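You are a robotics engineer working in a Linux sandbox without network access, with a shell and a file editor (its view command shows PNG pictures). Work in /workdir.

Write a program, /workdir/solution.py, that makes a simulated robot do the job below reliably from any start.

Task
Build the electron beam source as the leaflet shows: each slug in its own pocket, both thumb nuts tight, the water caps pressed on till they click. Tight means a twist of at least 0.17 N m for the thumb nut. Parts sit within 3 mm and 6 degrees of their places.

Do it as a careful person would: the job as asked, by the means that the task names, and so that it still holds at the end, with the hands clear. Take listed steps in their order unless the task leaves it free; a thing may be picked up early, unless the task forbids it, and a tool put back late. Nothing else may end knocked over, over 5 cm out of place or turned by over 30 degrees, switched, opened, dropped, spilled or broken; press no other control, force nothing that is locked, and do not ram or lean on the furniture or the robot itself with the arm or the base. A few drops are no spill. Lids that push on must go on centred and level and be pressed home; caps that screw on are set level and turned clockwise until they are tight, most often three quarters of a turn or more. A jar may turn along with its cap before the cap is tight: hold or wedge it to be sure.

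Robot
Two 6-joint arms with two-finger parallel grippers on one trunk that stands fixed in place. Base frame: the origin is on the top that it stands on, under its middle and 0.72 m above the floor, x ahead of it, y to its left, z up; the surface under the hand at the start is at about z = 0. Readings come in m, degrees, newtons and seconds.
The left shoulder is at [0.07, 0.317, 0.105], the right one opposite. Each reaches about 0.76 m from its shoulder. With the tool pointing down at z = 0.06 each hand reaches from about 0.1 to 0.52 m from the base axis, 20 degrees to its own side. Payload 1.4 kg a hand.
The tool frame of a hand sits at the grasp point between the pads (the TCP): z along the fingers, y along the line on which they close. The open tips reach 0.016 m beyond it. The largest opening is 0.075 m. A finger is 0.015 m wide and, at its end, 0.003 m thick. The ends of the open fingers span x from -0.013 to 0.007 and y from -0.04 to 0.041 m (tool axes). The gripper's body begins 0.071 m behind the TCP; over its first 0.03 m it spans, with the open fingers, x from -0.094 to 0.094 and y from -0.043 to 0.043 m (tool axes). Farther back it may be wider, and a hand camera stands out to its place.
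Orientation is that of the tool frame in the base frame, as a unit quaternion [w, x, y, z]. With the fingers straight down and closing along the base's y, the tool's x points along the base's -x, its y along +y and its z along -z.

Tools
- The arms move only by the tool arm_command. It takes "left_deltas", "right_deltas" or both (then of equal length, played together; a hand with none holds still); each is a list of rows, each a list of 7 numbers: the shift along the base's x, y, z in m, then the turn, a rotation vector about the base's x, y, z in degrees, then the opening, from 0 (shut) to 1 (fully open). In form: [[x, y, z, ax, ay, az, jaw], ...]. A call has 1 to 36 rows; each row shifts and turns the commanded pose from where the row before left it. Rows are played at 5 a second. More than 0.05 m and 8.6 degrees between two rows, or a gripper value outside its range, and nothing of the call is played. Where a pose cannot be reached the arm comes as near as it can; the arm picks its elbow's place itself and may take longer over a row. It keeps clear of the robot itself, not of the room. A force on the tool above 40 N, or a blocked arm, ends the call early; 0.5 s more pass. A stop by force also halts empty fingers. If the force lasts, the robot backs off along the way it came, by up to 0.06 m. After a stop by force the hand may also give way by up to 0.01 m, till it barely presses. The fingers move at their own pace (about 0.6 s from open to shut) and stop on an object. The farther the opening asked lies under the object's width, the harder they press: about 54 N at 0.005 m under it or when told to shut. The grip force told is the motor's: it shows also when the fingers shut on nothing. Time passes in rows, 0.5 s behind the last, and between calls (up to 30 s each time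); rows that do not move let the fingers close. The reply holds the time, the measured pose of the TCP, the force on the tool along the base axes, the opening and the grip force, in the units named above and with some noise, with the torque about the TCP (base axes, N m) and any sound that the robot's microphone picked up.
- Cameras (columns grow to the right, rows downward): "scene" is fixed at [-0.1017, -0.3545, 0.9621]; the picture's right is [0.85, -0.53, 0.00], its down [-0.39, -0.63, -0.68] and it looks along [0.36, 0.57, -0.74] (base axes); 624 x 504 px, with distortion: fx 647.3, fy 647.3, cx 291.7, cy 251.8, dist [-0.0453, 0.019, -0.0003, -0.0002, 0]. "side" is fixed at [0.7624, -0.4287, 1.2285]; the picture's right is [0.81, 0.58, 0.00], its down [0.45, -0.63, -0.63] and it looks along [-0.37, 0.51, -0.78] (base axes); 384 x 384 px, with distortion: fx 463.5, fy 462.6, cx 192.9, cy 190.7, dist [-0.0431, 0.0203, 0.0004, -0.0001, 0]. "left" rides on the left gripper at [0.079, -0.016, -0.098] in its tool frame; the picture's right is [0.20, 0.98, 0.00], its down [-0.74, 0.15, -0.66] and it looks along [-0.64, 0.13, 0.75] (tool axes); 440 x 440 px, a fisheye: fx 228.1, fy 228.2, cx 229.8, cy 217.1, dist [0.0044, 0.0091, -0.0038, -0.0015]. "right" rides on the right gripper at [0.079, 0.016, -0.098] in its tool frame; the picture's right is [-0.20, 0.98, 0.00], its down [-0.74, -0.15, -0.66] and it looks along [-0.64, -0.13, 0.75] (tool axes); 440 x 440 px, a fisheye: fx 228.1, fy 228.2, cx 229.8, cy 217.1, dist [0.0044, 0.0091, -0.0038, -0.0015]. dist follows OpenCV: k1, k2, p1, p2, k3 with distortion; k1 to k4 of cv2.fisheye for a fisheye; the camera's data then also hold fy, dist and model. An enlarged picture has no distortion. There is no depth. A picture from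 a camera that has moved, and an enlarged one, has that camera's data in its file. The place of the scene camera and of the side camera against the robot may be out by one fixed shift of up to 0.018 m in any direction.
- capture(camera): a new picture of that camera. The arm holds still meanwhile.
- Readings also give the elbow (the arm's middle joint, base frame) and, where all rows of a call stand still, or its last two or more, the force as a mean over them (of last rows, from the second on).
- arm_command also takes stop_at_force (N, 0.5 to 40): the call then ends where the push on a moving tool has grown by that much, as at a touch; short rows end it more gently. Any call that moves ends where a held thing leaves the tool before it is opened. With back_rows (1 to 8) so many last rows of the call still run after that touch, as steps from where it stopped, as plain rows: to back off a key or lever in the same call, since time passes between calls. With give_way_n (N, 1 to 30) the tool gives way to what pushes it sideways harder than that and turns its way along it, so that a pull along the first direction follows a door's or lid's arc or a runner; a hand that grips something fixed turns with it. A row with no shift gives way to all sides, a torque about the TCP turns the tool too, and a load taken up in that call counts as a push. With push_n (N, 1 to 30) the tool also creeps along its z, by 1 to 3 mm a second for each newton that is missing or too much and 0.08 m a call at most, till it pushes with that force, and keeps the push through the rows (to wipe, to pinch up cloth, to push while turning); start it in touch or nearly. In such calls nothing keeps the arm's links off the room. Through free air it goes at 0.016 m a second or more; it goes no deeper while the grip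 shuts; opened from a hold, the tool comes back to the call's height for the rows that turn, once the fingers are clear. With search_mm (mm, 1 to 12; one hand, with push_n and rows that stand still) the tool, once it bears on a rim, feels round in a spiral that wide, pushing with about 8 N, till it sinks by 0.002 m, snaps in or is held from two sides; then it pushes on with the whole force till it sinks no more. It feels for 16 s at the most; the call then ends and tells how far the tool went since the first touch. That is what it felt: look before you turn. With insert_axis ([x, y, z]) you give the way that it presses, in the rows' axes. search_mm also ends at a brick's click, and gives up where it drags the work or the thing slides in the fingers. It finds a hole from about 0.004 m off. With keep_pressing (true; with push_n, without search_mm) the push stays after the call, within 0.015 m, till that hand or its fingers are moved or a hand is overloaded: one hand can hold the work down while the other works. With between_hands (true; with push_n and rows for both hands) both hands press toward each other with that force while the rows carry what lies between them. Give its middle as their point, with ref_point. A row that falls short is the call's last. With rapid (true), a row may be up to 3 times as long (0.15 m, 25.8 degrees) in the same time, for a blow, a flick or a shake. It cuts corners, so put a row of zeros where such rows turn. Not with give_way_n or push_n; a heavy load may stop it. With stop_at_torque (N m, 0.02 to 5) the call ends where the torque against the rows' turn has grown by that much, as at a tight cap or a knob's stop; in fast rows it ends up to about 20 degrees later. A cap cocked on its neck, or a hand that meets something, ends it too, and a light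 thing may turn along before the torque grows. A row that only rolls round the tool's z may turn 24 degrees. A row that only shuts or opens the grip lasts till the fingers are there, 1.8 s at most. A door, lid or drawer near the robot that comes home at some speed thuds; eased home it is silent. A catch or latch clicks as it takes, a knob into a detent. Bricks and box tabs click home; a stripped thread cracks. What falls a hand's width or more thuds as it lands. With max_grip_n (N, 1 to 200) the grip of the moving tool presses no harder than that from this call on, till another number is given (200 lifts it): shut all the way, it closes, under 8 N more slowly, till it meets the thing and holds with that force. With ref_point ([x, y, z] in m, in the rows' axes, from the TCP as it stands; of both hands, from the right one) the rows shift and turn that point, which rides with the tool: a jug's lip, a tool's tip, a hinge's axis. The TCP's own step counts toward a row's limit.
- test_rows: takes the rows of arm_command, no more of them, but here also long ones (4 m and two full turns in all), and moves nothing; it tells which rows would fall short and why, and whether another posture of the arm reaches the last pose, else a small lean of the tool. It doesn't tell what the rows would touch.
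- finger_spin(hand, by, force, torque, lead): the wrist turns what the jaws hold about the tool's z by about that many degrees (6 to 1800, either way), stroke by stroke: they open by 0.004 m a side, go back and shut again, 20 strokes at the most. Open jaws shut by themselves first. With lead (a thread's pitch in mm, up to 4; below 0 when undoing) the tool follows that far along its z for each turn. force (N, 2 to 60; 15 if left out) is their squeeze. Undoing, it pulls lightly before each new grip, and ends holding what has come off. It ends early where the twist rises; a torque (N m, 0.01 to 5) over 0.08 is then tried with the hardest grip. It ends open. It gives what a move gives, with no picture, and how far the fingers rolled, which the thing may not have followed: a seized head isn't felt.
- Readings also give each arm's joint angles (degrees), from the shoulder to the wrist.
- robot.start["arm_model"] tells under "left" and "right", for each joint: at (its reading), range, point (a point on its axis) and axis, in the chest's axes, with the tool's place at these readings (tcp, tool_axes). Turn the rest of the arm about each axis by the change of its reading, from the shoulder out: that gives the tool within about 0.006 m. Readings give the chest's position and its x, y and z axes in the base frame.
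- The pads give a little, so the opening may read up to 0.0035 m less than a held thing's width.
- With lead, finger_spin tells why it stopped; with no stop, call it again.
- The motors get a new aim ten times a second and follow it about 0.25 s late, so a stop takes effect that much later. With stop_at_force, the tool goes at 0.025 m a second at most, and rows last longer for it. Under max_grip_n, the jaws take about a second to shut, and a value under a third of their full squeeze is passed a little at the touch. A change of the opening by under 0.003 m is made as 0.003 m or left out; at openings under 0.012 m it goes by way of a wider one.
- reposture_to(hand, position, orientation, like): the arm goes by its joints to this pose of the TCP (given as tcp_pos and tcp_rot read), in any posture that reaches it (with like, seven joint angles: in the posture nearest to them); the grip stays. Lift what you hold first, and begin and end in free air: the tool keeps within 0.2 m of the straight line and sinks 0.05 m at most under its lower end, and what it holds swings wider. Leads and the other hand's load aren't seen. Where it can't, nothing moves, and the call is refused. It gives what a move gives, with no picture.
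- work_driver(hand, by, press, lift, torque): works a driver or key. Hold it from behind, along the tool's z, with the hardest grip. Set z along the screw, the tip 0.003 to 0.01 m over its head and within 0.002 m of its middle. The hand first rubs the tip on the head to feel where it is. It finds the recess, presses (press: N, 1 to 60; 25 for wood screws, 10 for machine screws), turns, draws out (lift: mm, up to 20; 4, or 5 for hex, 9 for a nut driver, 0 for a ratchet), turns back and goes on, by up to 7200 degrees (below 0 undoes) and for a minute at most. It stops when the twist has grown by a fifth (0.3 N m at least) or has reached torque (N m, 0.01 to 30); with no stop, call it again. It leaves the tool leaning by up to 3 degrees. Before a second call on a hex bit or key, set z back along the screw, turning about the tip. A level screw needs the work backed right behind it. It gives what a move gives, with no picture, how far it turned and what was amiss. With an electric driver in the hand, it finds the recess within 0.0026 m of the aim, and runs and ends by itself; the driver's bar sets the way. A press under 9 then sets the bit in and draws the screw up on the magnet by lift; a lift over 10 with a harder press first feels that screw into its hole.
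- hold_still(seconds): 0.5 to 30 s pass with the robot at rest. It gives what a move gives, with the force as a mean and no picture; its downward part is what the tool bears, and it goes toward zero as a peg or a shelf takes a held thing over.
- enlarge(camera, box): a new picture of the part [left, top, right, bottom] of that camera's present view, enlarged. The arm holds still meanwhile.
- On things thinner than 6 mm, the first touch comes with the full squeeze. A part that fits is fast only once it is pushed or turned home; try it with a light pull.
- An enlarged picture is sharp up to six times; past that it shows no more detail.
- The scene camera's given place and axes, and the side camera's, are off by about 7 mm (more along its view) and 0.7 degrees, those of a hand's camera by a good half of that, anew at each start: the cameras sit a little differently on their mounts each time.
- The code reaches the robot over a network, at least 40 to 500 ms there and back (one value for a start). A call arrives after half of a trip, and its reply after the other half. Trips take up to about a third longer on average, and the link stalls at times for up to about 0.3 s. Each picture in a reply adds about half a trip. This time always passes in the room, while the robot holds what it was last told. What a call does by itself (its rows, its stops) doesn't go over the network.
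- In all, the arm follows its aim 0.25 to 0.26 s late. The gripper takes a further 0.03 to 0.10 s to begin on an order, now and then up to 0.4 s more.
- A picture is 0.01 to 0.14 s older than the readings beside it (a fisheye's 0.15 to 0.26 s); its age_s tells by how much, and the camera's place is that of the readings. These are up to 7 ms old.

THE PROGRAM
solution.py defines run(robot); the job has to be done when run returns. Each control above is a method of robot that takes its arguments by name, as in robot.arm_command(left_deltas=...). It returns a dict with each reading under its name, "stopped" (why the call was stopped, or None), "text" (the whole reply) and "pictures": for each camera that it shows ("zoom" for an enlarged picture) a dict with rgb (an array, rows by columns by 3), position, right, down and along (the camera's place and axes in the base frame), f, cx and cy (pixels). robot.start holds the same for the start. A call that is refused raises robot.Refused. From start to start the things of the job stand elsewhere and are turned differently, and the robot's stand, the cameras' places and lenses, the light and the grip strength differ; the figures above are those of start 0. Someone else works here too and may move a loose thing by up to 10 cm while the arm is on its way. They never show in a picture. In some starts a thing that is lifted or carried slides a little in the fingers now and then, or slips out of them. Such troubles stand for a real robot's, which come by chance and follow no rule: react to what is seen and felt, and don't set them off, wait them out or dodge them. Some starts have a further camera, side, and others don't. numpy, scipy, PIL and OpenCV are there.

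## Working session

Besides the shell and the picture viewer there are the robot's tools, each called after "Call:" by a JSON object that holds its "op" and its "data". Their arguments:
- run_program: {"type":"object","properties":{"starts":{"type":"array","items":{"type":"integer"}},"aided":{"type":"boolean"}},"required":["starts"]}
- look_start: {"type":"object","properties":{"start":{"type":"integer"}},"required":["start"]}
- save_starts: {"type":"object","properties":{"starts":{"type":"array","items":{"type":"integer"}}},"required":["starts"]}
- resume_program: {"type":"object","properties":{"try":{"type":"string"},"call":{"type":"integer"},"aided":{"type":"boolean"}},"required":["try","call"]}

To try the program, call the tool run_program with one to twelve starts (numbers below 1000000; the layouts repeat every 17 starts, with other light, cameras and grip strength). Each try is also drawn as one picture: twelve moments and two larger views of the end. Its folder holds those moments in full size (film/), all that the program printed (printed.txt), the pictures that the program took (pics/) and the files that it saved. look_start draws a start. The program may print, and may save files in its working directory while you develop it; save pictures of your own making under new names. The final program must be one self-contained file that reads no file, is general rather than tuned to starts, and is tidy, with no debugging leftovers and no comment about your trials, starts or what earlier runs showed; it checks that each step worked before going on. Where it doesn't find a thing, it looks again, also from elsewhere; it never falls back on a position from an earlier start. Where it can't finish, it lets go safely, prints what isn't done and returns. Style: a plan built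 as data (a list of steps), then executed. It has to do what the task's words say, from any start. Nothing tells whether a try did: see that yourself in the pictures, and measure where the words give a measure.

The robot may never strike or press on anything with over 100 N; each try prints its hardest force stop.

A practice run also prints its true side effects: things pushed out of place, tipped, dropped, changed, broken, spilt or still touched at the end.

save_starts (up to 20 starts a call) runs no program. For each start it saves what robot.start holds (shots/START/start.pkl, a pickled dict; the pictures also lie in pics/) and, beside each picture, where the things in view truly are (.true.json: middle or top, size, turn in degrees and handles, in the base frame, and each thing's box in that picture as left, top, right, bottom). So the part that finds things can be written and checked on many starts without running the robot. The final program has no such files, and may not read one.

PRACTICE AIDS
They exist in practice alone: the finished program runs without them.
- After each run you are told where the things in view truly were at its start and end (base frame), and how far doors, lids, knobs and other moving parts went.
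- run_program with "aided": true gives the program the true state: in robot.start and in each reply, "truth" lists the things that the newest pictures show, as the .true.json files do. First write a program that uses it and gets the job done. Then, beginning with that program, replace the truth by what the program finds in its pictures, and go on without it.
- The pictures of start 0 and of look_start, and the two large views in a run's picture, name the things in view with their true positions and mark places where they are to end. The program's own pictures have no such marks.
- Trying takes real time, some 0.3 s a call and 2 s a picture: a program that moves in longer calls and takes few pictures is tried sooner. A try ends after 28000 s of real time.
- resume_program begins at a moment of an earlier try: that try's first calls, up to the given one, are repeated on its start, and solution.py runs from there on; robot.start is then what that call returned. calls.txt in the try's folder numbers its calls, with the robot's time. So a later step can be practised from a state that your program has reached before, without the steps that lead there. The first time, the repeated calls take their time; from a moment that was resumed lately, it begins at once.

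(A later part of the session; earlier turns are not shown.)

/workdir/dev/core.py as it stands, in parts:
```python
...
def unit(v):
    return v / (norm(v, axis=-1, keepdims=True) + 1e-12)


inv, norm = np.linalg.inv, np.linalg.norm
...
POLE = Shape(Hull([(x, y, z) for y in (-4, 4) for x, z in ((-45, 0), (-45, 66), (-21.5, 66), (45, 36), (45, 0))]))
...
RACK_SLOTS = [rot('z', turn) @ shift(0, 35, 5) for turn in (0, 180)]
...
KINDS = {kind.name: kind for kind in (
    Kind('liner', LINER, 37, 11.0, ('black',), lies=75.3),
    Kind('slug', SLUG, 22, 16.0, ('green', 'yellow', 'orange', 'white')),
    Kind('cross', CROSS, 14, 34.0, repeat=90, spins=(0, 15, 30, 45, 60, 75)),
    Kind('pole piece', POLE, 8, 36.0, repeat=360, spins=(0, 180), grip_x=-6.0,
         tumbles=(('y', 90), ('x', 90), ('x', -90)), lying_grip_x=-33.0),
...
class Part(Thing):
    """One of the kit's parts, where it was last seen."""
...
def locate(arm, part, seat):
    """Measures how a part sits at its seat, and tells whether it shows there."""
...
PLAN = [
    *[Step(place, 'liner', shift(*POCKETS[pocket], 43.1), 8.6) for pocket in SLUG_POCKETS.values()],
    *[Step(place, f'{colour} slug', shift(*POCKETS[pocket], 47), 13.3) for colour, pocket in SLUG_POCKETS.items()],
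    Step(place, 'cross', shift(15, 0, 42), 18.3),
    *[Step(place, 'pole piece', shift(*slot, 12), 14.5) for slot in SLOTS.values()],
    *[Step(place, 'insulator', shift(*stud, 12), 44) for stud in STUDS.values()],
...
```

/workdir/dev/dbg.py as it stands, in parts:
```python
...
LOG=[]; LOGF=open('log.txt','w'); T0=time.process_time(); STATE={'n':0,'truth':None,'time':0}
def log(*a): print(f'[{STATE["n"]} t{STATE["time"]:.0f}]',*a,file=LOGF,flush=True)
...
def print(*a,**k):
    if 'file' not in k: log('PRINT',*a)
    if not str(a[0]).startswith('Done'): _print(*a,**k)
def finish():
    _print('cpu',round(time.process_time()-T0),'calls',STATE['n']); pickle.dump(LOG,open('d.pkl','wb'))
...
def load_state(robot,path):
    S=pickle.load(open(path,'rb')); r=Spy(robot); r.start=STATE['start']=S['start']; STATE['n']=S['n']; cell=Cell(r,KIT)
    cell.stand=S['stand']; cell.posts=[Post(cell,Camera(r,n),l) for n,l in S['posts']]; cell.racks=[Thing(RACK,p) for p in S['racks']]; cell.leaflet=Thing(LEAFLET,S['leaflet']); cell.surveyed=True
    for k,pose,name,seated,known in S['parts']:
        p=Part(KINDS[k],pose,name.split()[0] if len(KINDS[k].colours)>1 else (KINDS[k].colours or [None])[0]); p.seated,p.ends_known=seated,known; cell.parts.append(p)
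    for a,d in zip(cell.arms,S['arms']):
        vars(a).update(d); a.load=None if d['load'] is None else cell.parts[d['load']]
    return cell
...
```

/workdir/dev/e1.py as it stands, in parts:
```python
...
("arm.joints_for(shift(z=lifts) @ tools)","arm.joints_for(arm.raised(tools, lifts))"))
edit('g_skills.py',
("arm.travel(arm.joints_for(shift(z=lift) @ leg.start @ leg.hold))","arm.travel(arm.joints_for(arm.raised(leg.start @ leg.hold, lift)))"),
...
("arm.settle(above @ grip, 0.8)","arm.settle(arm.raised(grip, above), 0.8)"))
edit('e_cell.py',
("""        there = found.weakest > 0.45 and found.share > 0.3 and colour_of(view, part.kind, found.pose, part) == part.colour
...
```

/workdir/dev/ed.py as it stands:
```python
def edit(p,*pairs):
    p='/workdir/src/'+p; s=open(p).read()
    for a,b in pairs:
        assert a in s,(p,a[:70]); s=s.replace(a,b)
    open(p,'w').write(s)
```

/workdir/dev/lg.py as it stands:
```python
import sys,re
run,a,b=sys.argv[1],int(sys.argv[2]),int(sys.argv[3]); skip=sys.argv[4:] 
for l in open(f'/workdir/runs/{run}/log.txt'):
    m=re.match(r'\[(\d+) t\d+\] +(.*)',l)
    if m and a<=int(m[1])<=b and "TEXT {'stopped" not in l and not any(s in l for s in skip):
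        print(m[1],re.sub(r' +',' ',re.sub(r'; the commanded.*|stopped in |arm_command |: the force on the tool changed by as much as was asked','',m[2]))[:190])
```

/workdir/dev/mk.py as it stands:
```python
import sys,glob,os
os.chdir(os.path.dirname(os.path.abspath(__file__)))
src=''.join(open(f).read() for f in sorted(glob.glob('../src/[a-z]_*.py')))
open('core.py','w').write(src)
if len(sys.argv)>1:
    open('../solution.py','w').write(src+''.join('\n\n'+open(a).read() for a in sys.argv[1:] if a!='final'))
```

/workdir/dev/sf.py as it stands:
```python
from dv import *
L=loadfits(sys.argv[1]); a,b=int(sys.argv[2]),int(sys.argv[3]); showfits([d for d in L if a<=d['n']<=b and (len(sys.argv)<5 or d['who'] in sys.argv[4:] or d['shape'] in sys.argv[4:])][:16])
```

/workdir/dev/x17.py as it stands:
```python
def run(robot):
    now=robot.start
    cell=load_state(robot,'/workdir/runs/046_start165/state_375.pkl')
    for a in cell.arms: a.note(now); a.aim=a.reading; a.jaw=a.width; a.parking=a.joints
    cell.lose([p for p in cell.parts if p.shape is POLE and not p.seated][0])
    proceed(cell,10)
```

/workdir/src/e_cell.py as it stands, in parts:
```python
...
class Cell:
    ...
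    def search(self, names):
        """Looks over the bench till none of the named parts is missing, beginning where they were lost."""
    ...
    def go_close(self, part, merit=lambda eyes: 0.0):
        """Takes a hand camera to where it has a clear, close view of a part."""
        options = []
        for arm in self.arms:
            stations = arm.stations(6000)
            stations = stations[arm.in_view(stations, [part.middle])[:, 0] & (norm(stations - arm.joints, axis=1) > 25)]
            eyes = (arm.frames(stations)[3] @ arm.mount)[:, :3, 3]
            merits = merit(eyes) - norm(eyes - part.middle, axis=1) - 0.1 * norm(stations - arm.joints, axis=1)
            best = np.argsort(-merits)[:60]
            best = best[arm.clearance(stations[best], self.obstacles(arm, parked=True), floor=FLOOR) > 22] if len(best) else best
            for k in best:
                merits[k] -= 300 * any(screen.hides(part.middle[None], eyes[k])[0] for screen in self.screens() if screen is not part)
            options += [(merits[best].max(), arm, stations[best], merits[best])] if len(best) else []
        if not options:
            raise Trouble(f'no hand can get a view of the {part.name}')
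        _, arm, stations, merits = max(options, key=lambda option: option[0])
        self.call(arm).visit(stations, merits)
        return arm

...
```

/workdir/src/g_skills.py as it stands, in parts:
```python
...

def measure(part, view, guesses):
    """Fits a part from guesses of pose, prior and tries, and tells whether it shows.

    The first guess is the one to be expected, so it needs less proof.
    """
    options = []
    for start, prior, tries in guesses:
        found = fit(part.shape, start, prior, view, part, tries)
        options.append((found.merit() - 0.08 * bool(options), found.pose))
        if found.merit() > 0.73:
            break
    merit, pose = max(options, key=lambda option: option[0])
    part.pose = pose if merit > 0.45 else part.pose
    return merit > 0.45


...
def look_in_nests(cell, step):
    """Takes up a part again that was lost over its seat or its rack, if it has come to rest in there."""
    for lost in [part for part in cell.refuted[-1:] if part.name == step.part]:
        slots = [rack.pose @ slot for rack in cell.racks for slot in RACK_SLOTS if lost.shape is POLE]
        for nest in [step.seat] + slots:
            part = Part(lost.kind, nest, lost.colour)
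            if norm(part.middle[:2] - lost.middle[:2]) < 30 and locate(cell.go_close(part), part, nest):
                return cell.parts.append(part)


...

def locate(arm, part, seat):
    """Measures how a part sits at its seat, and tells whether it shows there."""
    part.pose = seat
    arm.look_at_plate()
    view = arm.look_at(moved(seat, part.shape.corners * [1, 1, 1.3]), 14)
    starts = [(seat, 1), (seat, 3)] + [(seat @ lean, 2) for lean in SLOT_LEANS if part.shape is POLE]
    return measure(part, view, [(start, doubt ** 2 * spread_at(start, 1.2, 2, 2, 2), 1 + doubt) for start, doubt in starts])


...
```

Call:
{"op": "resume_program", "data": {"try": "045_start165", "call": 908}}

```text
start 165: the program ran to its end; ended at 1793 s after 52 calls; force stops 0; side effects: none; picture: runs/048_start165/film.png
truly, at the start (base frame, m): crucible liner middle [0.142, 0.105, 0.009], turned -169.0 degrees; copper slug middle [0.535, 0.235, 0.012], turned 72.0 degrees; crucible liner middle [0.261, 0.122, 0.009], turned -126.0 degrees; alumina slug middle [0.282, 0.24, 0.012], turned 97.0 degrees; crucible liner middle [0.163, -0.031, 0.009], turned 2.0 degrees; nitride slug middle [0.224, 0.331, 0.012], turned 80.0 degrees; crucible liner middle [0.228, 0.227, 0.009], turned -21.0 degrees; chromia slug middle [0.236, 0.041, 0.012], turned -103.0 degrees; divider cross middle [0.421, 0.159, 0.026], turned -86.0 degrees; pole piece middle [0.455, -0.255, 0.038], turned -90.0 degrees; pole piece middle [0.455, -0.325, 0.038], turned 90.0 degrees; ceramic insulator middle [0.232, -0.2, 0.009], turned 58.0 degrees; ceramic insulator middle [0.181, -0.393, 0.009], turned -7.0 degrees; emitter block middle [0.127, -0.477, 0.007], turned 159.0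 degrees; thumb nut middle [0.178, -0.147, 0.007], turned 178.0 degrees; thumb nut middle [0.363, -0.47, 0.007], turned -121.0 degrees
truly, at the end (base frame, m): crucible liner middle [0.384, -0.1, 0.052], turned 160.0 degrees; copper slug middle [0.335, -0.049, 0.059], turned 34.0 degrees; crucible liner middle [0.335, -0.1, 0.052], turned -161.0 degrees; alumina slug middle [0.334, -0.1, 0.059], turned 152.0 degrees; crucible liner middle [0.385, -0.05, 0.052], turned -142.0 degrees; nitride slug middle [0.384, -0.1, 0.059], turned -31.0 degrees; crucible liner middle [0.334, -0.05, 0.051], turned 178.0 degrees; chromia slug middle [0.384, -0.051, 0.059], turned -141.0 degrees; divider cross middle [0.36, -0.076, 0.068], turned -90.0 degrees; pole piece middle [0.36, 0.01, 0.045], turned -91.0 degrees; pole piece middle [0.349, -0.348, 0.004], turned -106.0 degrees; ceramic insulator middle [0.232, -0.2, 0.009], turned 58.0 degrees; ceramic insulator middle [0.181, -0.393, 0.009], turned -7.0 degrees; emitter block middle [0.127, -0.477, 0.007], turned 159.0 degrees; thumb nut middle [0.178, -0.147, 0.007], turned 178.0 degrees; thumb nut middle [0.363, -0.47, 0.007], turned -121.0 degrees
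Trouble: the pole piece does not show well from over it
Trouble: the pole piece does not show well from over it
Trouble: the pole piece is not where it was
Trouble: the pole piece is not where it was
Trouble: the pole piece has been moved
Trouble: the pole piece is not where it was
Trouble: the pole piece does not show well from over it
Trouble: no way is found to bring the pole piece to its place
Trouble: no way is found to bring the pole piece to its place
gave up at 10 place the pole piece at x 15, y -85 mm on the plate
cpu 27 calls 427
```

```bash
cd /workdir/dev; python lg.py 048_start165 375 430 | cut -c1-170; python sf.py 048_start165 375 430
```

```text
375 STATE 10 375
377 fit locate POLE 0.30 w0.24 sh0.69 e-57 [-2.8 2.6 -4.1 -1.8 -3.3 -1.3] at [ 107.1 -247.4 0.9]
377 fit locate POLE 0.40 w0.35 sh0.73 e-30 [-7.4 3.6 -6. -0.6 -0.5 -0.3] at [ 102.5 -246.3 -1. ]
377 fit locate POLE 0.55 w0.55 sh1.00 e12 [ 4.2 0.2 6.5 -3.8 -16.6 3.5] at [ 114. -250.9 12.3]
377 fit locate POLE 0.40 w0.34 sh0.73 e-29 [ -7.3 2.6 -6.8 -10.5 -0.7 -0.3] at [ 102.6 -246.2 -0.9]
377 LOCATE pole piece True [-4.2 1. 7.3 13.8 16.8 2.1]
377 LEG pole piece right cost 49 hold 0 from [ 114. -250.9 12.3] to [ -40. -205. 0.] j [ 4. 23. 92. 50. -14. 1.] [ -7. -2. 123. 60. 0. -83.]
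379 fit confirm POLE 0.48 w0.47 sh0.76 e-7 [-10.1 1. -0.9 0.2 0.3 0.2] at [ 103.9 -250. 11.4]
379 fit confirm POLE 0.51 w0.39 sh0.79 e3 [-3.9 -0.8 -1. -1.4 0. -0.7] at [ 110.2 -251.8 11.3]
381 fit confirm POLE 0.54 w0.50 sh0.94 e10 [-0. 0.1 1.1 0.1 -0.2 -0.2] at [ 114. -250.9 13.4]
381 fit confirm POLE 0.55 w0.52 sh0.96 e12 [ 0.1 0.2 2.3 -0. -0.8 -0.2] at [ 114.1 -250.7 14.6]
381 PRINT Trouble: the pole piece does not show well from over it
381 STATE recover 381
383 LEG pole piece right cost 55 hold 20 from [ 114.1 -250.7 14.6] to [ -40. -205. 0.] j [ 4. 6. 119. 18. -13. 5.] [ 1. -2. 122. 61. 20. 89.]
385 fit confirm POLE 0.35 w0.22 sh0.82 e-40 [10.6 4. 3.5 0.7 -0.6 -1. ] at [ 124.7 -246.8 18.1]
385 fit confirm POLE 0.35 w0.25 sh0.89 e-59 [-12.3 2.8 5.9 -0.3 -0.8 1. ] at [ 101.8 -247.9 20.6]
387 fit confirm POLE 0.50 w0.49 sh0.79 e-1 [ 0.1 -0.2 -0. -0.8 -0.2 0.6] at [ 114.2 -250.9 14.6]
387 fit confirm POLE 0.50 w0.47 sh0.81 e1 [ 0.6 2.4 0.8 1. -0.8 2.7] at [ 114.7 -248.4 15.4]
387 PRINT Trouble: the pole piece does not show well from over it
387 STATE recover 387
389 LEG pole piece right cost 54 hold 10 from [ 114.7 -248.4 15.4] to [ -40. -205. 0.] j [ 3. 30. 79. 63. -12. 1.] [ 21. 5. 119. 62. -9. 68.]
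391 fit confirm POLE 0.58 w0.22 sh0.83 e27 [ 6.1 2.2 -1.6 0.6 -0.1 -1.5] at [ 120.8 -246.2 13.9]
391 fit confirm POLE 0.47 w0.30 sh0.73 e-9 [-3.3 0.3 -3.1 0.1 0.8 0.6] at [ 111.4 -248. 12.3]
393 fit confirm POLE 0.49 w0.46 sh0.80 e-4 [-3.2 -0.1 -0.1 0.4 -0.1 -0.2] at [ 111.5 -248.4 15.4]
393 fit confirm POLE 0.49 w0.45 sh0.80 e-4 [-3.2 -0.1 -0.1 0.5 -0.1 -0.3] at [ 111.5 -248.4 15.3]
393 PRINT Trouble: the pole piece is not where it was
393 STATE recover 393
397 fit locate POLE 0.66 w0.65 sh0.99 e42 [-1.8 0.5 -4.9 -0.8 -6. 0.2] at [ 108.1 -249.5 0.1]
397 fit locate POLE 0.68 w0.60 sh0.75 e57 [ 0.1 -11.3 -3. -4.1 -24.3 1.2] at [ 109.9 -261.2 2. ]
397 fit locate POLE 0.57 w0.56 sh1.00 e19 [-7.4 2.7 -1.4 10.2 -2.8 1. ] at [ 102.5 -248.5 4.4]
397 fit locate POLE 0.63 w0.61 sh0.76 e45 [-6.5 3.6 -7.1 -6.3 2.2 2. ] at [ 103.3 -245.2 -1.3]
397 LOCATE pole piece True [ 1.8 -0.5 -4.9 0.8 6. 0.2]
397 LEG pole piece right cost 42 hold 0 from [ 108.1 -249.5 0.1] to [ -40. -205. 0.] j [-3. 34. 76. 65. 0. 4.] [ -7. -2. 123. 60. 0. -83.]
399 fit confirm POLE 0.50 w0.37 sh0.82 e2 [-10.9 1.6 1.6 -0.3 -0.2 2. ] at [ 97.1 -247.8 1.7]
399 fit confirm POLE 0.38 w0.36 sh0.72 e-40 [-4.4 10.3 -1.7 0.1 -0.1 3.1] at [ 103.7 -239.1 -1.5]
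401 fit confirm POLE 0.41 w0.39 sh0.75 e-26 [-4.1 3.4 -0.7 -0.5 0.3 0. ] at [ 104. -246. -0.6]
401 fit confirm POLE 0.43 w0.39 sh0.86 e-25 [-3.3 4.6 4.8 -0.8 -0.7 0.2] at [ 104.7 -244.8 4.9]
401 PRINT Trouble: the pole piece is not where it was
401 STATE recover 401
405 fit locate POLE 0.62 w0.60 sh1.00 e29 [-0.7 0.3 -1.3 -0.6 -0.4 -0.2] at [ 109.2 -249.6 3.7]
405 fit locate POLE 0.77 w0.58 sh0.69 e75 [ -1.8 -13.6 -11.5 -3.9 -18.4 3.6] at [ 108. -263.5 -6.5]
405 fit locate POLE 0.55 w0.53 sh0.75 e14 [-9.1 -0.6 -1.2 7.3 0.3 -0.7] at [ 100.7 -251.8 4.6]
405 fit locate POLE 0.64 w0.61 sh0.77 e46 [-4.4 3.5 -6.9 -6.1 -1.4 1.7] at [ 105.5 -245.2 -1.1]
405 LOCATE pole piece True [ 1.8 13.6 -11.5 3.9 18.4 3.6]
405 LEG pole piece right cost 40 hold 0 from [ 108. -263.5 -6.5] to [ -40. -205. 0.] j [-4. 20. 99. 43. -1. 8.] [ -7. -2. 123. 60. 0. -83.]
407 fit confirm POLE 0.54 w0.47 sh0.77 e12 [-14.9 -0.4 -1.3 -0.9 0.3 0.8] at [ 93.2 -264. -7.8]
407 fit confirm POLE 0.57 w0.54 sh0.75 e21 [-13.3 -0.7 -6.7 -0.4 0.2 1.3] at [ 94.8 -264.3 -13.2]
407 PRINT Trouble: the pole piece has been moved
407 STATE recover 407
409 LEG pole piece right cost 46 hold 10 from [ 94.8 -264.3 -13.2] to [ -40. -205. 0.] j [-3. 27. 90. 56. -3. 8.] [ 21. 5. 119. 62. -9. 68.]
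411 fit confirm POLE 0.56 w0.20 sh0.75 e18 [-1.4 -0.9 -1.2 -1. 0.2 -1.2] at [ 93.4 -265.2 -14.4]
411 fit confirm POLE 0.55 w0.42 sh0.75 e15 [2. 1.7 2.4 0.7 0.5 0.1] at [ 96.8 -262.6 -10.8]
414 fit confirm POLE 0.34 w0.31 sh1.00 e-49 [ 4.1 -4.5 0.1 -0. -0.1 -4.3] at [ 98.8 -268.7 -13.2]
414 fit confirm POLE 0.46 w0.18 sh1.00 e-17 [-0.9 -5.1 -5.7 -0.2 0.8 -4.4] at [ 93.9 -269.4 -18.9]
414 PRINT Trouble: the pole piece is not where it was
414 STATE recover 414
418 fit locate POLE 0.31 w0.29 sh0.68 e-57 [-4. 3.4 0.3 -0.9 -0.1 -0.1] at [ 105.9 -246.5 5.3]
418 fit locate POLE 0.54 w0.52 sh0.65 e11 [-12.7 2.5 -11.2 -6.9 8.2 1.4] at [ 97.2 -247.5 -6.2]
418 fit locate POLE 0.56 w0.54 sh1.00 e15 [ 3.6 0.6 5.1 -4.2 -14.3 2.7] at [ 113.5 -250.5 10.9]
418 fit locate POLE 0.44 w0.38 sh1.00 e-28 [ -7.1 5.4 4. -10.3 0.2 -2.1] at [ 102.8 -243.3 9.8]
418 LOCATE pole piece True [-3.6 0.6 5.9 14.1 14.6 1.5]
418 LEG pole piece right cost 64 hold 30 from [ 113.5 -250.5 10.9] to [-205. 80. 0.] j [ 4. 2. 128. 6. -13. 7.] [ 66. 10. 111. 58. 30. 83.]
420 fit confirm POLE 0.33 w0.21 sh0.89 e-45 [-6.6 1.6 -1.2 0.9 -0.2 -0.1] at [ 106.9 -248.9 9.7]
420 fit confirm POLE 0.33 w0.21 sh0.81 e-42 [-0.3 -1. -2.3 0.1 0.5 0.8] at [ 113.3 -251.5 8.6]
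422 fit confirm POLE 0.47 w0.47 sh0.75 e-8 [-0.1 -0.2 0.1 0.1 -0.1 0.9] at [ 113.5 -250.8 11. ]
422 fit confirm POLE 0.53 w0.52 sh0.93 e9 [ 0. -1.5 0.7 -0.9 -0.6 -0.2] at [ 113.5 -252. 11.6]
422 PRINT Trouble: the pole piece does not show well from over it
422 STATE recover 422
424 PRINT Trouble: no way is found to bring the pole piece to its place
424 STATE recover 424
425 PRINT Trouble: no way is found to bring the pole piece to its place
425 PRINT gave up at 10 place the pole piece at x 15, y -85 mm on the plate
```

View /workdir/pics/a.png

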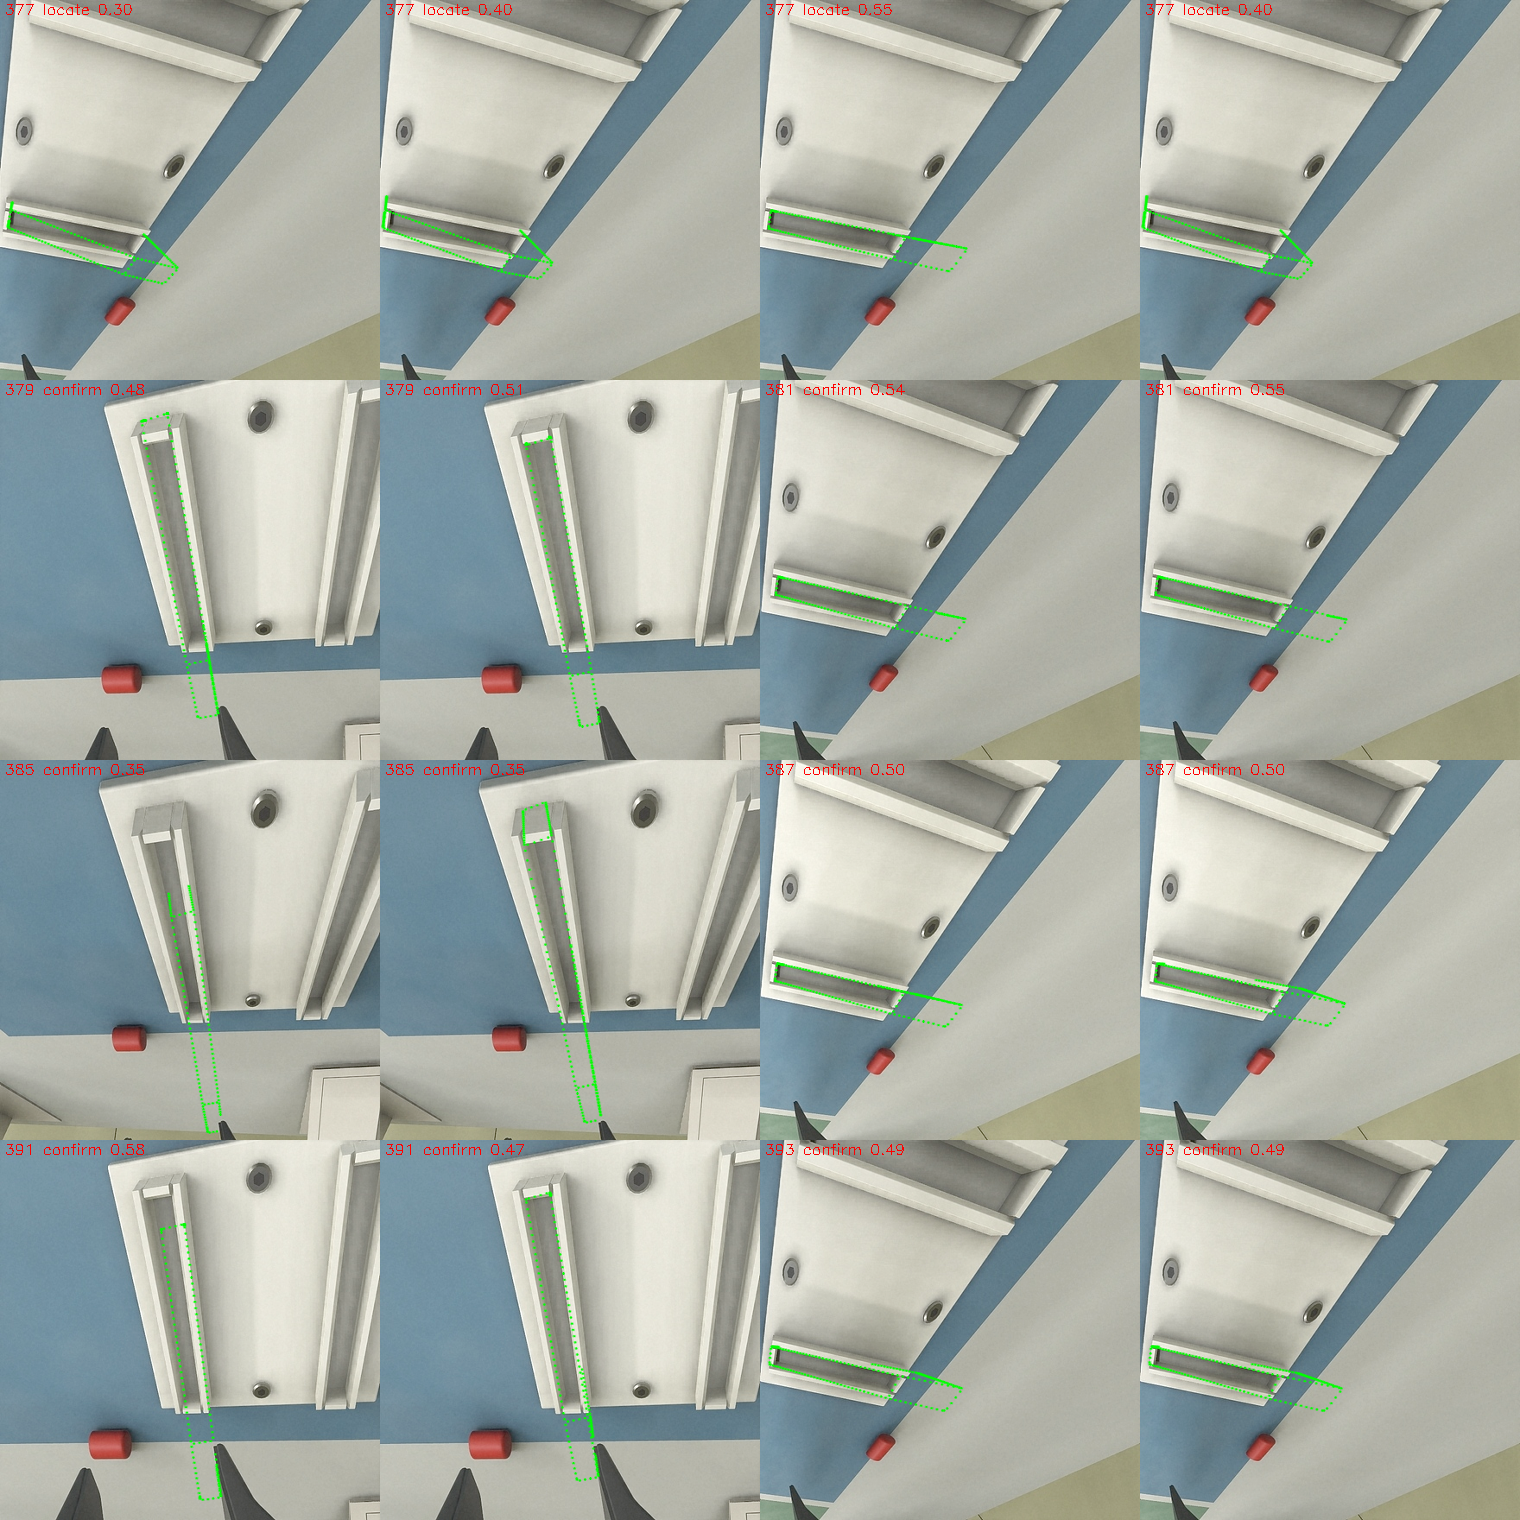

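```bash
cd /workdir/dev; python - <<'E'
from ed import edit
edit('e_cell.py',
('''        """Takes a hand camera to where it has a clear, close view of a part."""
''','''        """Takes a hand camera to where it has a clear, close view of a part.

        A pole piece is seen from its flat side: edge-on, an empty slot would pass for it.
        """
'''),
("""            best = np.argsort(-merits)[:60]
""","""            merits -= 500 * (part.shape is POLE) * (np.abs(unit(eyes - part.middle) @ part.pose[:3, 1]) < 0.45)
            best = np.argsort(-merits)[:60]
"""))
E
cat > x18.py <<'E'
def run(robot):
    cell=load_state(robot,'/workdir/runs/046_start165/state_375.pkl')
    nests=[('rack',cell.racks[0].pose@s) for s in RACK_SLOTS]+[('seat',PLAN[k].seat) for k in (9,10)]
    for tag,nest in nests:
        real=[p for p in cell.parts if p.shape is POLE and norm(p.pose[:3,3]-nest[:3,3])<10]
        for p in real: cell.parts.remove(p)
        out=[]
        for k in range(4):
            part=Part(KINDS['pole piece'],nest,None); n=len(LOG)
            arm=cell.go_close(part,lambda eyes:np.random.uniform(0,60,len(eyes))); ok=locate(arm,part,nest)
            out.append((arm.side[0],ok,[round(float(d['score']),2) for d in LOG[n:] if d['shape']=='POLE']))
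        cell.parts+=real; print(tag,bool(real),out)
    finish()
E
python mk.py dbg.py x18.py
```

```text
(no output)
```

Call:
{"op": "resume_program", "data": {"try": "046_start165", "call": 375}}

```text
start 165: the program ran to its end; ended at 547 s after 46 calls; force stops 0; side effects: none; picture: runs/049_start165/film.png
truly, at the start (base frame, m): crucible liner middle [0.142, 0.105, 0.009], turned -169.0 degrees; copper slug middle [0.535, 0.235, 0.012], turned 72.0 degrees; crucible liner middle [0.261, 0.122, 0.009], turned -126.0 degrees; alumina slug middle [0.282, 0.24, 0.012], turned 97.0 degrees; crucible liner middle [0.163, -0.031, 0.009], turned 2.0 degrees; nitride slug middle [0.224, 0.331, 0.012], turned 80.0 degrees; crucible liner middle [0.228, 0.227, 0.009], turned -21.0 degrees; chromia slug middle [0.236, 0.041, 0.012], turned -103.0 degrees; divider cross middle [0.421, 0.159, 0.026], turned -86.0 degrees; pole piece middle [0.455, -0.255, 0.038], turned -90.0 degrees; pole piece middle [0.455, -0.325, 0.038], turned 90.0 degrees; ceramic insulator middle [0.232, -0.2, 0.009], turned 58.0 degrees; ceramic insulator middle [0.181, -0.393, 0.009], turned -7.0 degrees; emitter block middle [0.127, -0.477, 0.007], turned 159.0 degrees; thumb nut middle [0.178, -0.147, 0.007], turned 178.0 degrees; thumb nut middle [0.363, -0.47, 0.007], turned -121.0 degrees
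truly, at the end (base frame, m): crucible liner middle [0.384, -0.099, 0.052], turned 160.0 degrees; copper slug middle [0.334, -0.05, 0.059], turned 32.0 degrees; crucible liner middle [0.336, -0.1, 0.052], turned -160.0 degrees; alumina slug middle [0.335, -0.099, 0.059], turned 151.0 degrees; crucible liner middle [0.384, -0.05, 0.052], turned -144.0 degrees; nitride slug middle [0.384, -0.1, 0.059], turned -24.0 degrees; crucible liner middle [0.335, -0.05, 0.052], turned 174.0 degrees; chromia slug middle [0.383, -0.05, 0.059], turned -138.0 degrees; divider cross middle [0.36, -0.075, 0.068], turned -89.0 degrees; pole piece middle [0.36, 0.01, 0.045], turned -90.0 degrees; pole piece middle [0.455, -0.325, 0.038], turned 90.0 degrees; ceramic insulator middle [0.232, -0.2, 0.009], turned 58.0 degrees; ceramic insulator middle [0.181, -0.393, 0.009], turned -7.0 degrees; emitter block middle [0.127, -0.477, 0.007], turned 159.0 degrees; thumb nut middle [0.178, -0.147, 0.007], turned 178.0 degrees; thumb nut middle [0.363, -0.47, 0.007], turned -121.0 degrees
rack False [('r', np.False_, [0.2, 0.55, 0.26, 0.46]), ('r', np.True_, [0.23, 0.63, 0.74, 0.32]), ('r', np.True_, [0.22, 0.51, 0.3, 0.6]), ('r', np.False_, [0.2, 0.55, 0.27, 0.41])]
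rack True [('r', np.True_, [0.9]), ('r', np.True_, [0.88]), ('r', np.True_, [0.9]), ('r', np.True_, [0.94])]
seat True [('r', np.True_, [0.91]), ('l', np.True_, [0.89]), ('l', np.True_, [0.91]), ('l', np.True_, [0.89])]
seat False [('r', np.False_, [0.17, 0.46, 0.45, 0.27]), ('r', np.True_, [0.1, 0.32, 0.69, 0.24]), ('r', np.False_, [0.33, 0.56, 0.52, 0.35]), ('r', np.False_, [0.26, 0.32, 0.31, 0.25])]
cpu 6 calls 421
```

```bash
cd /workdir/dev; python lg.py 049_start165 375 430 PLATE | awk '$5>=0.5 || $2=="LOCATE"' | cut -c1-130 | head -40; echo; grep -h "fit locate POLE" ../runs/0[0-4]*/log.txt | grep -v -e xxxx | wc -l; for f in ../runs/0[0-3]*/log.txt ../runs/04[0-6]*/log.txt; do grep -A0 "LOCATE pole" $f | awk -v f=$f '{print f, $0}'; done | python -c "
import sys,re
for l in sys.stdin:
    v=[float(x) for x in re.findall(r'-?\d+\.\d*',l.split('[')[-1])]
    if len(v)==6 and (max(map(abs,v[:3]))>2.4 or max(map(abs,v[3:]))>4): print(re.sub(' +',' ',l.strip())[8:])
" | tail -30
```

```text
378 fit locate POLE 0.55 w0.32 sh0.73 e16 [-10.6 4.6 -6.5 13.2 -3.1 0.5] at [ 99.3 -175.3 -1.5]
378 LOCATE pole piece False [0. 0. 0. 0. 0. 0.]
381 fit locate POLE 0.63 w0.58 sh0.81 e42 [-3.1 -2.9 2.3 18.4 10.6 5.8] at [ 106.8 -182.9 7.3]
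381 fit locate POLE 0.74 w0.42 sh0.72 e71 [-1.5 4.3 -2.8 14.3 8.8 3. ] at [ 108.5 -174.4 3. ]
381 LOCATE pole piece True [-1.5 5.6 -2. 24.3 9.1 2.2]
384 fit locate POLE 0.51 w0.32 sh0.99 e3 [-12.2 5.1 13.4 1.6 -6.3 1. ] at [ 97.7 -174.8 18.4]
384 fit locate POLE 0.60 w0.49 sh0.72 e35 [ -5.1 4.3 -0.4 -12.2 -6.7 -1.6] at [ 104.8 -176.9 5.4]
384 LOCATE pole piece True [ -5.1 3.1 0.4 -22.2 -6.6 -2.2]
386 fit locate POLE 0.55 w0.32 sh0.82 e21 [-11.8 1.5 6.5 -12.1 -5.1 -0.8] at [ 98.1 -178.4 11.5]
386 LOCATE pole piece False [0. 0. 0. 0. 0. 0.]
386 PRINT rack False [('r', np.False_, [0.2, 0.55, 0.26, 0.46]), ('r', np.True_, [0.23, 0.63, 0.74, 0.32]), ('r', np.True_, [0.22,
388 fit locate POLE 0.90 w0.80 sh0.70 e115 [-1.7 -1.2 -0.8 -0.2 0.6 -0. ] at [ 108.1 -251.1 4.2]
388 LOCATE pole piece True [ 1.7 1.2 -0.8 0.2 -0.6 -0. ]
391 fit locate POLE 0.88 w0.81 sh0.71 e111 [-0.1 1.5 1.3 0.9 -0.3 0.2] at [ 109.8 -248.5 6.3]
391 LOCATE pole piece True [ 0.1 -1.5 1.3 -0.9 0.3 0.2]
393 fit locate POLE 0.90 w0.80 sh0.71 e115 [-1.1 -0.4 0.3 -0.2 0.6 -0. ] at [ 108.8 -250.4 5.3]
393 LOCATE pole piece True [ 1.1 0.4 0.3 0.2 -0.6 -0. ]
395 fit locate POLE 0.94 w0.90 sh0.58 e114 [ 0.5 -1. -0.1 -0.4 -0.1 0.2] at [ 110.4 -251. 4.9]
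395 LOCATE pole piece True [-0.5 1. -0.1 0.4 0.1 0.2]
395 PRINT rack True [('r', np.True_, [0.9]), ('r', np.True_, [0.88]), ('r', np.True_, [0.9]), ('r', np.True_, [0.94])]
398 fit locate POLE 0.91 w0.85 sh0.71 e117 [-0.5 1. 0.6 0.8 0.1 -0.4] at [14.5 86. 12.6]
398 LOCATE pole piece True [-0.5 1. 0.6 0.8 0.1 -0.4]
402 fit locate POLE 0.89 w0.84 sh0.70 e112 [-1.5 -2.3 -0.6 -1.3 0.4 -0.3] at [13.5 82.7 11.4]
402 LOCATE pole piece True [-1.5 -2.3 -0.6 -1.3 0.4 -0.3]
405 fit locate POLE 0.91 w0.80 sh0.58 e95 [-0.2 -0.7 -0. -1.3 -0.3 0.2] at [14.8 84.3 12. ]
405 LOCATE pole piece True [-0.2 -0.7 -0. -1.3 -0.3 0.2]
408 fit locate POLE 0.89 w0.84 sh0.70 e112 [ 0.5 -0.4 -0.3 -0.7 0.3 0.3] at [15.5 84.6 11.7]
408 LOCATE pole piece True [ 0.5 -0.4 -0.3 -0.7 0.3 0.3]
408 PRINT seat True [('r', np.True_, [0.91]), ('l', np.True_, [0.89]), ('l', np.True_, [0.91]), ('l', np.True_, [0.89])]
412 LOCATE pole piece False [0. 0. 0. 0. 0. 0.]
415 fit locate POLE 0.69 w0.32 sh0.47 e44 [ -2.9 9.7 -12. 15.9 -5.6 -1.6] at [ 12.1 -74.1 0.8]
415 LOCATE pole piece True [ -2.9 10.9 -11.2 25.9 -5.7 -1.1]
418 fit locate POLE 0.56 w0.45 sh0.69 e17 [ 4.9 5.2 -13.9 21.2 4.5 7.5] at [ 19.9 -79.8 -1.9]
418 fit locate POLE 0.52 w0.37 sh0.76 e5 [ 6.9 3. -1. 17.4 -3.5 -0.1] at [ 21.9 -80.7 11.8]
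418 LOCATE pole piece False [0. 0. 0. 0. 0. 0.]
421 LOCATE pole piece False [0. 0. 0. 0. 0. 0.]
421 PRINT seat False [('r', np.False_, [0.17, 0.46, 0.45, 0.27]), ('r', np.True_, [0.1, 0.32, 0.69, 0.24]), ('r', np.False_, [0.33

390
022_start9/log.txt [400 t629] LOCATE pole piece True [ 0.2 -10.7 24.8 0.8 11.7 4.8]
027_start17/log.txt [422 t689] LOCATE pole piece True [ -9.6 -14.6 17.1 0.2 0.6 -0. ]
030_start5/log.txt [1358 t3084] LOCATE pole piece True [13.2 4.5 -4.7 16.7 7.6 1.7]
031_start5/log.txt [599 t1012] LOCATE pole piece True [-1.6 -0.5 -1.3 10. 0.1 -0.1]
033_start34/log.txt [332 t467] LOCATE pole piece True [ 3.7 -3.6 -12.4 3.1 4.7 -0.6]
033_start34/log.txt [420 t609] LOCATE pole piece True [ 2.8 -4.5 -18.7 1.4 3.6 -0.2]
033_start40/log.txt [428 t580] LOCATE pole piece True [ 6.5 2. -35.7 -3.3 5.6 0.6]
035_start65/log.txt [464 t724] LOCATE pole piece True [ 2.2 1.1 -2.5 0.7 -1.3 -0.6]
041_start125/log.txt [436 t725] LOCATE pole piece True [-1. -3.4 -0.6 0.7 -0.3 0.4]
041_start136/log.txt [435 t744] LOCATE pole piece True [ 2.7 0.7 -2.2 0.3 -0.8 -0.5]
```

```bash
cd /workdir/dev; python - <<'E'
import glob,re,collections,numpy as np
D=collections.defaultdict(list)
for f in sorted(glob.glob('../runs/0*/log.txt')):
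    if not 31<=int(f.split('/')[2][:3])<=46: continue
    cur=[]
    for l in open(f):
        m=re.search(r'fit locate (\w+) ([\d.]+) w([\d.-]+)',l)
        if m: cur.append(.7*float(m[2])+.3*float(m[3])-.08*bool(cur)); sh=m[1]
        if 'LOCATE' in l and cur:
            D[sh].append((max(cur),f.split('/')[2],l.split()[0],l.split('[')[-1].strip())); cur=[]
for k,v in D.items():
    a=np.array([x[0] for x in v]); print(k,len(a),np.percentile(a,[0,2,5,25,50]).round(2))
for x in sorted(D['POLE'])[:10]: print(round(x[0],2),*x[1:])
E
```

```text
POLE 161 [0.58 0.66 0.67 0.73 0.77]
INSULATOR 160 [0.62 0.73 0.77 0.84 0.87]
EMITTER 87 [0.65 0.7  0.72 0.79 0.82]
LINER 298 [0.66 0.75 0.78 0.87 0.93]
SLUG 296 [0.57 0.71 0.74 0.81 0.86]
CROSS 74 [0.6  0.66 0.69 0.76 0.78]
NUT 478 [0.13 0.76 0.8  0.86 0.88]
CAP 145 [0.78 0.84 0.88 0.91 0.94]
0.58 033_start34 [420 2.8  -4.5 -18.7   1.4   3.6  -0.2]
0.63 041_start133 [448 1.1  0.9 -1.6  0.2 -0.6 -0.2]
0.63 041_start136 [435 2.7  0.7 -2.2  0.3 -0.8 -0.5]
0.66 033_start34 [332 3.7  -3.6 -12.4   3.1   4.7  -0.6]
0.66 034_start61 [435 0.2 -0.1  0.2 -0.1 -0.1 -0. ]
0.66 034_start58 [445 -0.4 -0.1  0.6 -0.2  0.1 -0. ]
0.66 044_start150 [449 1.9  0.9 -1.9  0.4 -0.9 -0.5]
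0.67 044_start150 [395 -0.2 -0.4  0.3 -0.1 -0.   0. ]
0.67 041_start133 [392 1.  -0.3  0.1  0.1 -0.2 -0.1]
0.68 033_start34 [368 0.2  0.1 -0.3 -0.2 -0.2  0.2]
```

```bash
cd /workdir/dev; python - <<'E'
from ed import edit
edit('g_skills.py',
("def measure(part, view, guesses):","def measure(part, view, guesses, least=0.45):"),
("""    part.pose = pose if merit > 0.45 else part.pose
    return merit > 0.45
""","""    part.pose = pose if merit > least else part.pose
    return merit > least
"""),
("def locate(arm, part, seat):","def locate(arm, part, seat, least=0.45):"),
("1 + doubt) for start, doubt in starts])","1 + doubt) for start, doubt in starts], least)"),
("locate(cell.go_close(part), part, nest):","locate(cell.go_close(part), part, nest, least=0.6):"))
E
python mk.py dbg.py x17.py
```

```text
(no output)
```

Call:
{"op": "resume_program", "data": {"try": "045_start165", "call": 908}}

```text
start 165: the program ran to its end; ended at 2605 s after 592 calls; force stops 0; side effects: none; picture: runs/050_start165/film.png
truly, at the start (base frame, m): crucible liner middle [0.142, 0.105, 0.009], turned -169.0 degrees; copper slug middle [0.535, 0.235, 0.012], turned 72.0 degrees; crucible liner middle [0.261, 0.122, 0.009], turned -126.0 degrees; alumina slug middle [0.282, 0.24, 0.012], turned 97.0 degrees; crucible liner middle [0.163, -0.031, 0.009], turned 2.0 degrees; nitride slug middle [0.224, 0.331, 0.012], turned 80.0 degrees; crucible liner middle [0.228, 0.227, 0.009], turned -21.0 degrees; chromia slug middle [0.236, 0.041, 0.012], turned -103.0 degrees; divider cross middle [0.421, 0.159, 0.026], turned -86.0 degrees; pole piece middle [0.455, -0.255, 0.038], turned -90.0 degrees; pole piece middle [0.455, -0.325, 0.038], turned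 90.0 degrees; ceramic insulator middle [0.232, -0.2, 0.009], turned 58.0 degrees; ceramic insulator middle [0.181, -0.393, 0.009], turned -7.0 degrees; emitter block middle [0.127, -0.477, 0.007], turned 159.0 degrees; thumb nut middle [0.178, -0.147, 0.007], turned 178.0 degrees; thumb nut middle [0.363, -0.47, 0.007], turned -121.0 degrees
truly, at the end (base frame, m): crucible liner middle [0.384, -0.1, 0.052], turned 160.0 degrees; copper slug middle [0.335, -0.049, 0.059], turned 34.0 degrees; crucible liner middle [0.335, -0.1, 0.052], turned -161.0 degrees; alumina slug middle [0.334, -0.1, 0.059], turned 152.0 degrees; crucible liner middle [0.385, -0.05, 0.052], turned -142.0 degrees; nitride slug middle [0.384, -0.1, 0.059], turned -31.0 degrees; crucible liner middle [0.334, -0.05, 0.051], turned 178.0 degrees; chromia slug middle [0.384, -0.051, 0.059], turned -141.0 degrees; divider cross middle [0.36, -0.076, 0.068], turned -90.0 degrees; pole piece middle [0.36, 0.01, 0.045], turned -91.0 degrees; pole piece middle [0.36, -0.16, 0.045], turned -90.0 degrees; ceramic insulator middle [0.252, -0.049, 0.021], turned 75.0 degrees; ceramic insulator middle [0.252, -0.101, 0.021], turned 13.0 degrees; emitter block middle [0.251, -0.075, 0.037], turned -90.0 degrees; thumb nut middle [0.252, -0.101, 0.051], turned 160.0 degrees; thumb nut middle [0.252, -0.049, 0.051], turned -60.0 degrees
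Trouble: the pole piece is not where it was
Trouble: the left arm did not get there: stopped in row 25 (left hand): the held thing left the tool; the commanded pose is now the measured one
LOST pole piece [ 12.2 216.2 101.6]
Trouble: the blue cap does not click
all done
cpu 63 calls 967
```

```bash
cd /workdir/dev; python lg.py 050_start165 375 480 PLATE | cut -c1-150 | head -60
```

```text
375 STATE 10 375
377 fit locate POLE 0.27 w0.25 sh0.69 e-63 [ 0.3 1.5 -3. -4.5 -4.5 -0.2] at [ 110.2 -248.4 2. ]
377 fit locate POLE 0.51 w0.44 sh0.80 e5 [ 4.6 1.8 -2.3 -19.1 -25.5 1.2] at [ 114.4 -248.1 2.7]
377 fit locate POLE 0.39 w0.39 sh0.72 e-31 [ -3. -0.3 -5.1 -11.5 -3.2 -4. ] at [ 106.9 -251.4 0.7]
377 fit locate POLE 0.31 w0.30 sh0.77 e-58 [ -5.3 8.4 -3.6 -10.7 2.3 -0. ] at [ 104.6 -240.3 2.2]
377 LOCATE pole piece False [-0. 0. 0. 0. 0. 0.]
379 fit lose_ousted CAP 0.33 w0.13 sh0.49 e-26 [ -0.6 -10.3 -0.2 -2.3 -1.9 19.3] at [ 4.9 -302. 8.7]
379 fit lose_ousted CAP 0.10 w0.10 sh0.66 e-48 [ 4.2 -4.9 0.1 0.2 0.1 10.3] at [ 22.2 -314.9 8.9]
380 fit detect POLE 0.90 w0.84 sh1.00 e162 [-0. -0.1 -0.4 -0.8 0.3 -0. ] at [ -29.9 -265.5 3.6]
380 LEG pole piece right cost 105 hold 90 from [ -29.9 -265.5 4. ] to [ -8.5 186.4 4. ] j [ -3. 12. 115. 57. -15. -103.] [ 61. 47. 62. 59. -7. -30.]
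382 fit confirm POLE 0.97 w0.95 sh1.00 e174 [-0.9 0.9 -0.6 -0.6 0.6 0.2] at [ -30.8 -264.5 3.4]
384 fit confirm POLE 0.97 w0.96 sh1.00 e174 [-0.4 0.4 0. 0.1 0.1 -0. ] at [ -30.1 -263.7 4. ]
391 TAKE pole piece 65.4 59.0
393 fit inspect_load POLE 0.90 w0.89 sh0.89 e132 [ 1.2 0. 0.2 -0.4 -0. 0.2] at [ -9.7 184.4 60.2]
398 STOP row 4 (right hand)
399 LOWER pole piece 1.7 4.7
403 fit confirm POLE 0.89 w0.86 sh1.00 e144 [-1.2 -1.2 1.2 0.2 0.2 0.2] at [ -9.7 185.3 5.2]
403 LEG pole piece left cost 83 hold 90 from [ -9.7 184.8 4.1] to [ 8. 215. 45.] j [-53. 3. 127. 42. 36. 84.] [ 3. 7. 132. 43. -54. 86.]
406 fit confirm POLE 0.08 w0.06 sh1.00 e-156 [-0.4 10.3 1. 0.7 0.1 -3.9] at [-10.1 195.1 5.1]
406 fit confirm POLE 0.10 w0.05 sh1.00 e-147 [ 3.5 10.3 -0.4 1.7 -0.2 -1. ] at [ -6.2 195.1 3.7]
409 fit confirm POLE 0.10 w0.03 sh1.00 e-189 [ 9.4 9.9 -0.2 0.3 -0.2 4.4] at [ -0.4 194.7 3.9]
409 fit confirm POLE 0.15 w0.04 sh1.00 e-166 [25. 13.4 3. 0.8 -1.9 5.3] at [ 15.3 198.2 7. ]
409 PRINT Trouble: the pole piece is not where it was
409 STATE recover 409
412 fit detect POLE 0.82 w0.77 sh1.00 e155 [ 0.2 -0.1 -1. 0.4 -0. -0. ] at [ 59.4 205.8 3. ]
412 LEG pole piece left cost 82 hold 90 from [ 59.4 205.8 4. ] to [ 8. 215. 45.] j [-41. 10. 119. 37. 35. 75.] [ 3. 7. 132. 43. -54. 86.]
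414 fit confirm POLE 0.88 w0.85 sh1.00 e139 [ 0.1 -0.9 0.7 0.1 -0. -0.4] at [ 59.4 205. 4.7]
416 fit confirm POLE 0.86 w0.83 sh1.00 e131 [-0.6 -0.6 0.4 0.1 -0.1 -0. ] at [ 58.4 204.5 4.4]
422 TAKE pole piece 65.4 58.9
423 STOP row 25 (left hand): the held thing left the tool
423 PRINT Trouble: the left arm did not get there: row 25 (left hand): the held thing left the tool
423 PRINT LOST pole piece [ 12.2 216.2 101.6]
423 STATE recover 423
427 fit detect POLE 0.93 w0.88 sh0.87 e167 [-0.4 -0.5 -0.9 0.4 -0.3 -0.1] at [-82.5 130.2 3.1]
427 LEG pole piece right cost 86 hold 90 from [-82.5 130.2 4. ] to [-221.5 141.4 45. ] j [ 74. 26. 99. 41. -32. -63.] [ 52. 35. 93. 63. 54. -77.]
430 fit confirm POLE 0.89 w0.88 sh1.00 e146 [ 3.5 0.7 2.2 0.1 0.2 -0.4] at [-79. 130.9 6.2]
432 fit confirm POLE 0.86 w0.84 sh1.00 e133 [ 0.1 0.1 1. 0.1 -0. -0. ] at [-79.7 130.1 5.2]
438 TAKE pole piece 65.4 58.5
440 fit inspect_load POLE 0.98 w0.95 sh0.89 e157 [ 0.5 -0.5 0.3 0.6 -0.2 0.1] at [-213.1 139.8 96.5]
447 LOWER pole piece 3.4 0.4
451 fit confirm POLE 0.96 w0.95 sh1.00 e171 [-2.3 0.1 2.4 0.4 0.7 -0.2] at [-223.8 141.5 47.4]
451 LEG pole piece left cost 46 hold 30 from [-222.9 140.5 45.2] to [ 15. -85. 12.] j [-31. -20. 147. 49. -59. -85.] [ -72. 49. 58. 59. 29. -109.]
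454 fit confirm POLE 0.81 w0.69 sh1.00 e149 [-0. -0.3 1.4 -0.7 -0.4 -0.3] at [-222.9 140.2 46.5]
456 fit confirm POLE 0.87 w0.54 sh1.00 e149 [ 0.2 -1.2 -0.7 0.4 -0.3 0. ] at [-223.3 140.2 44.6]
462 TAKE pole piece 7.6 59.1
465 fit inspect_load POLE 0.78 w0.56 sh0.53 e61 [ 0.5 -1. -0.7 -0.4 -2.1 0.2] at [ 6.1 -86.5 50.1]
465 fit inspect_load POLE 0.73 w0.53 sh0.53 e51 [ 7.7 1.4 0.6 2.1 -12.1 0.6] at [ 13.3 -84. 51.4]
465 fit inspect_load POLE 0.74 w0.54 sh0.54 e54 [ 7.6 1.4 0.6 2.1 -12. 0.6] at [ 13.3 -84. 51.4]
473 fit inspect_load POLE 0.80 w0.54 sh0.52 e63 [-0.6 0.2 2.5 -0. 0. 0. ] at [ 12.9 -84.9 31.9]
473 fit inspect_load POLE 0.76 w0.54 sh0.52 e54 [ 5.5 0. -2.8 0.3 -8.8 0.9] at [ 19. -85.1 26.7]
473 fit inspect_load POLE 0.66 w0.65 sh0.52 e34 [ 3.1 -2.1 -1. -2.1 -5.3 1.4] at [ 16.6 -87.2 28.5]
480 STOP row 7 (left hand)
```

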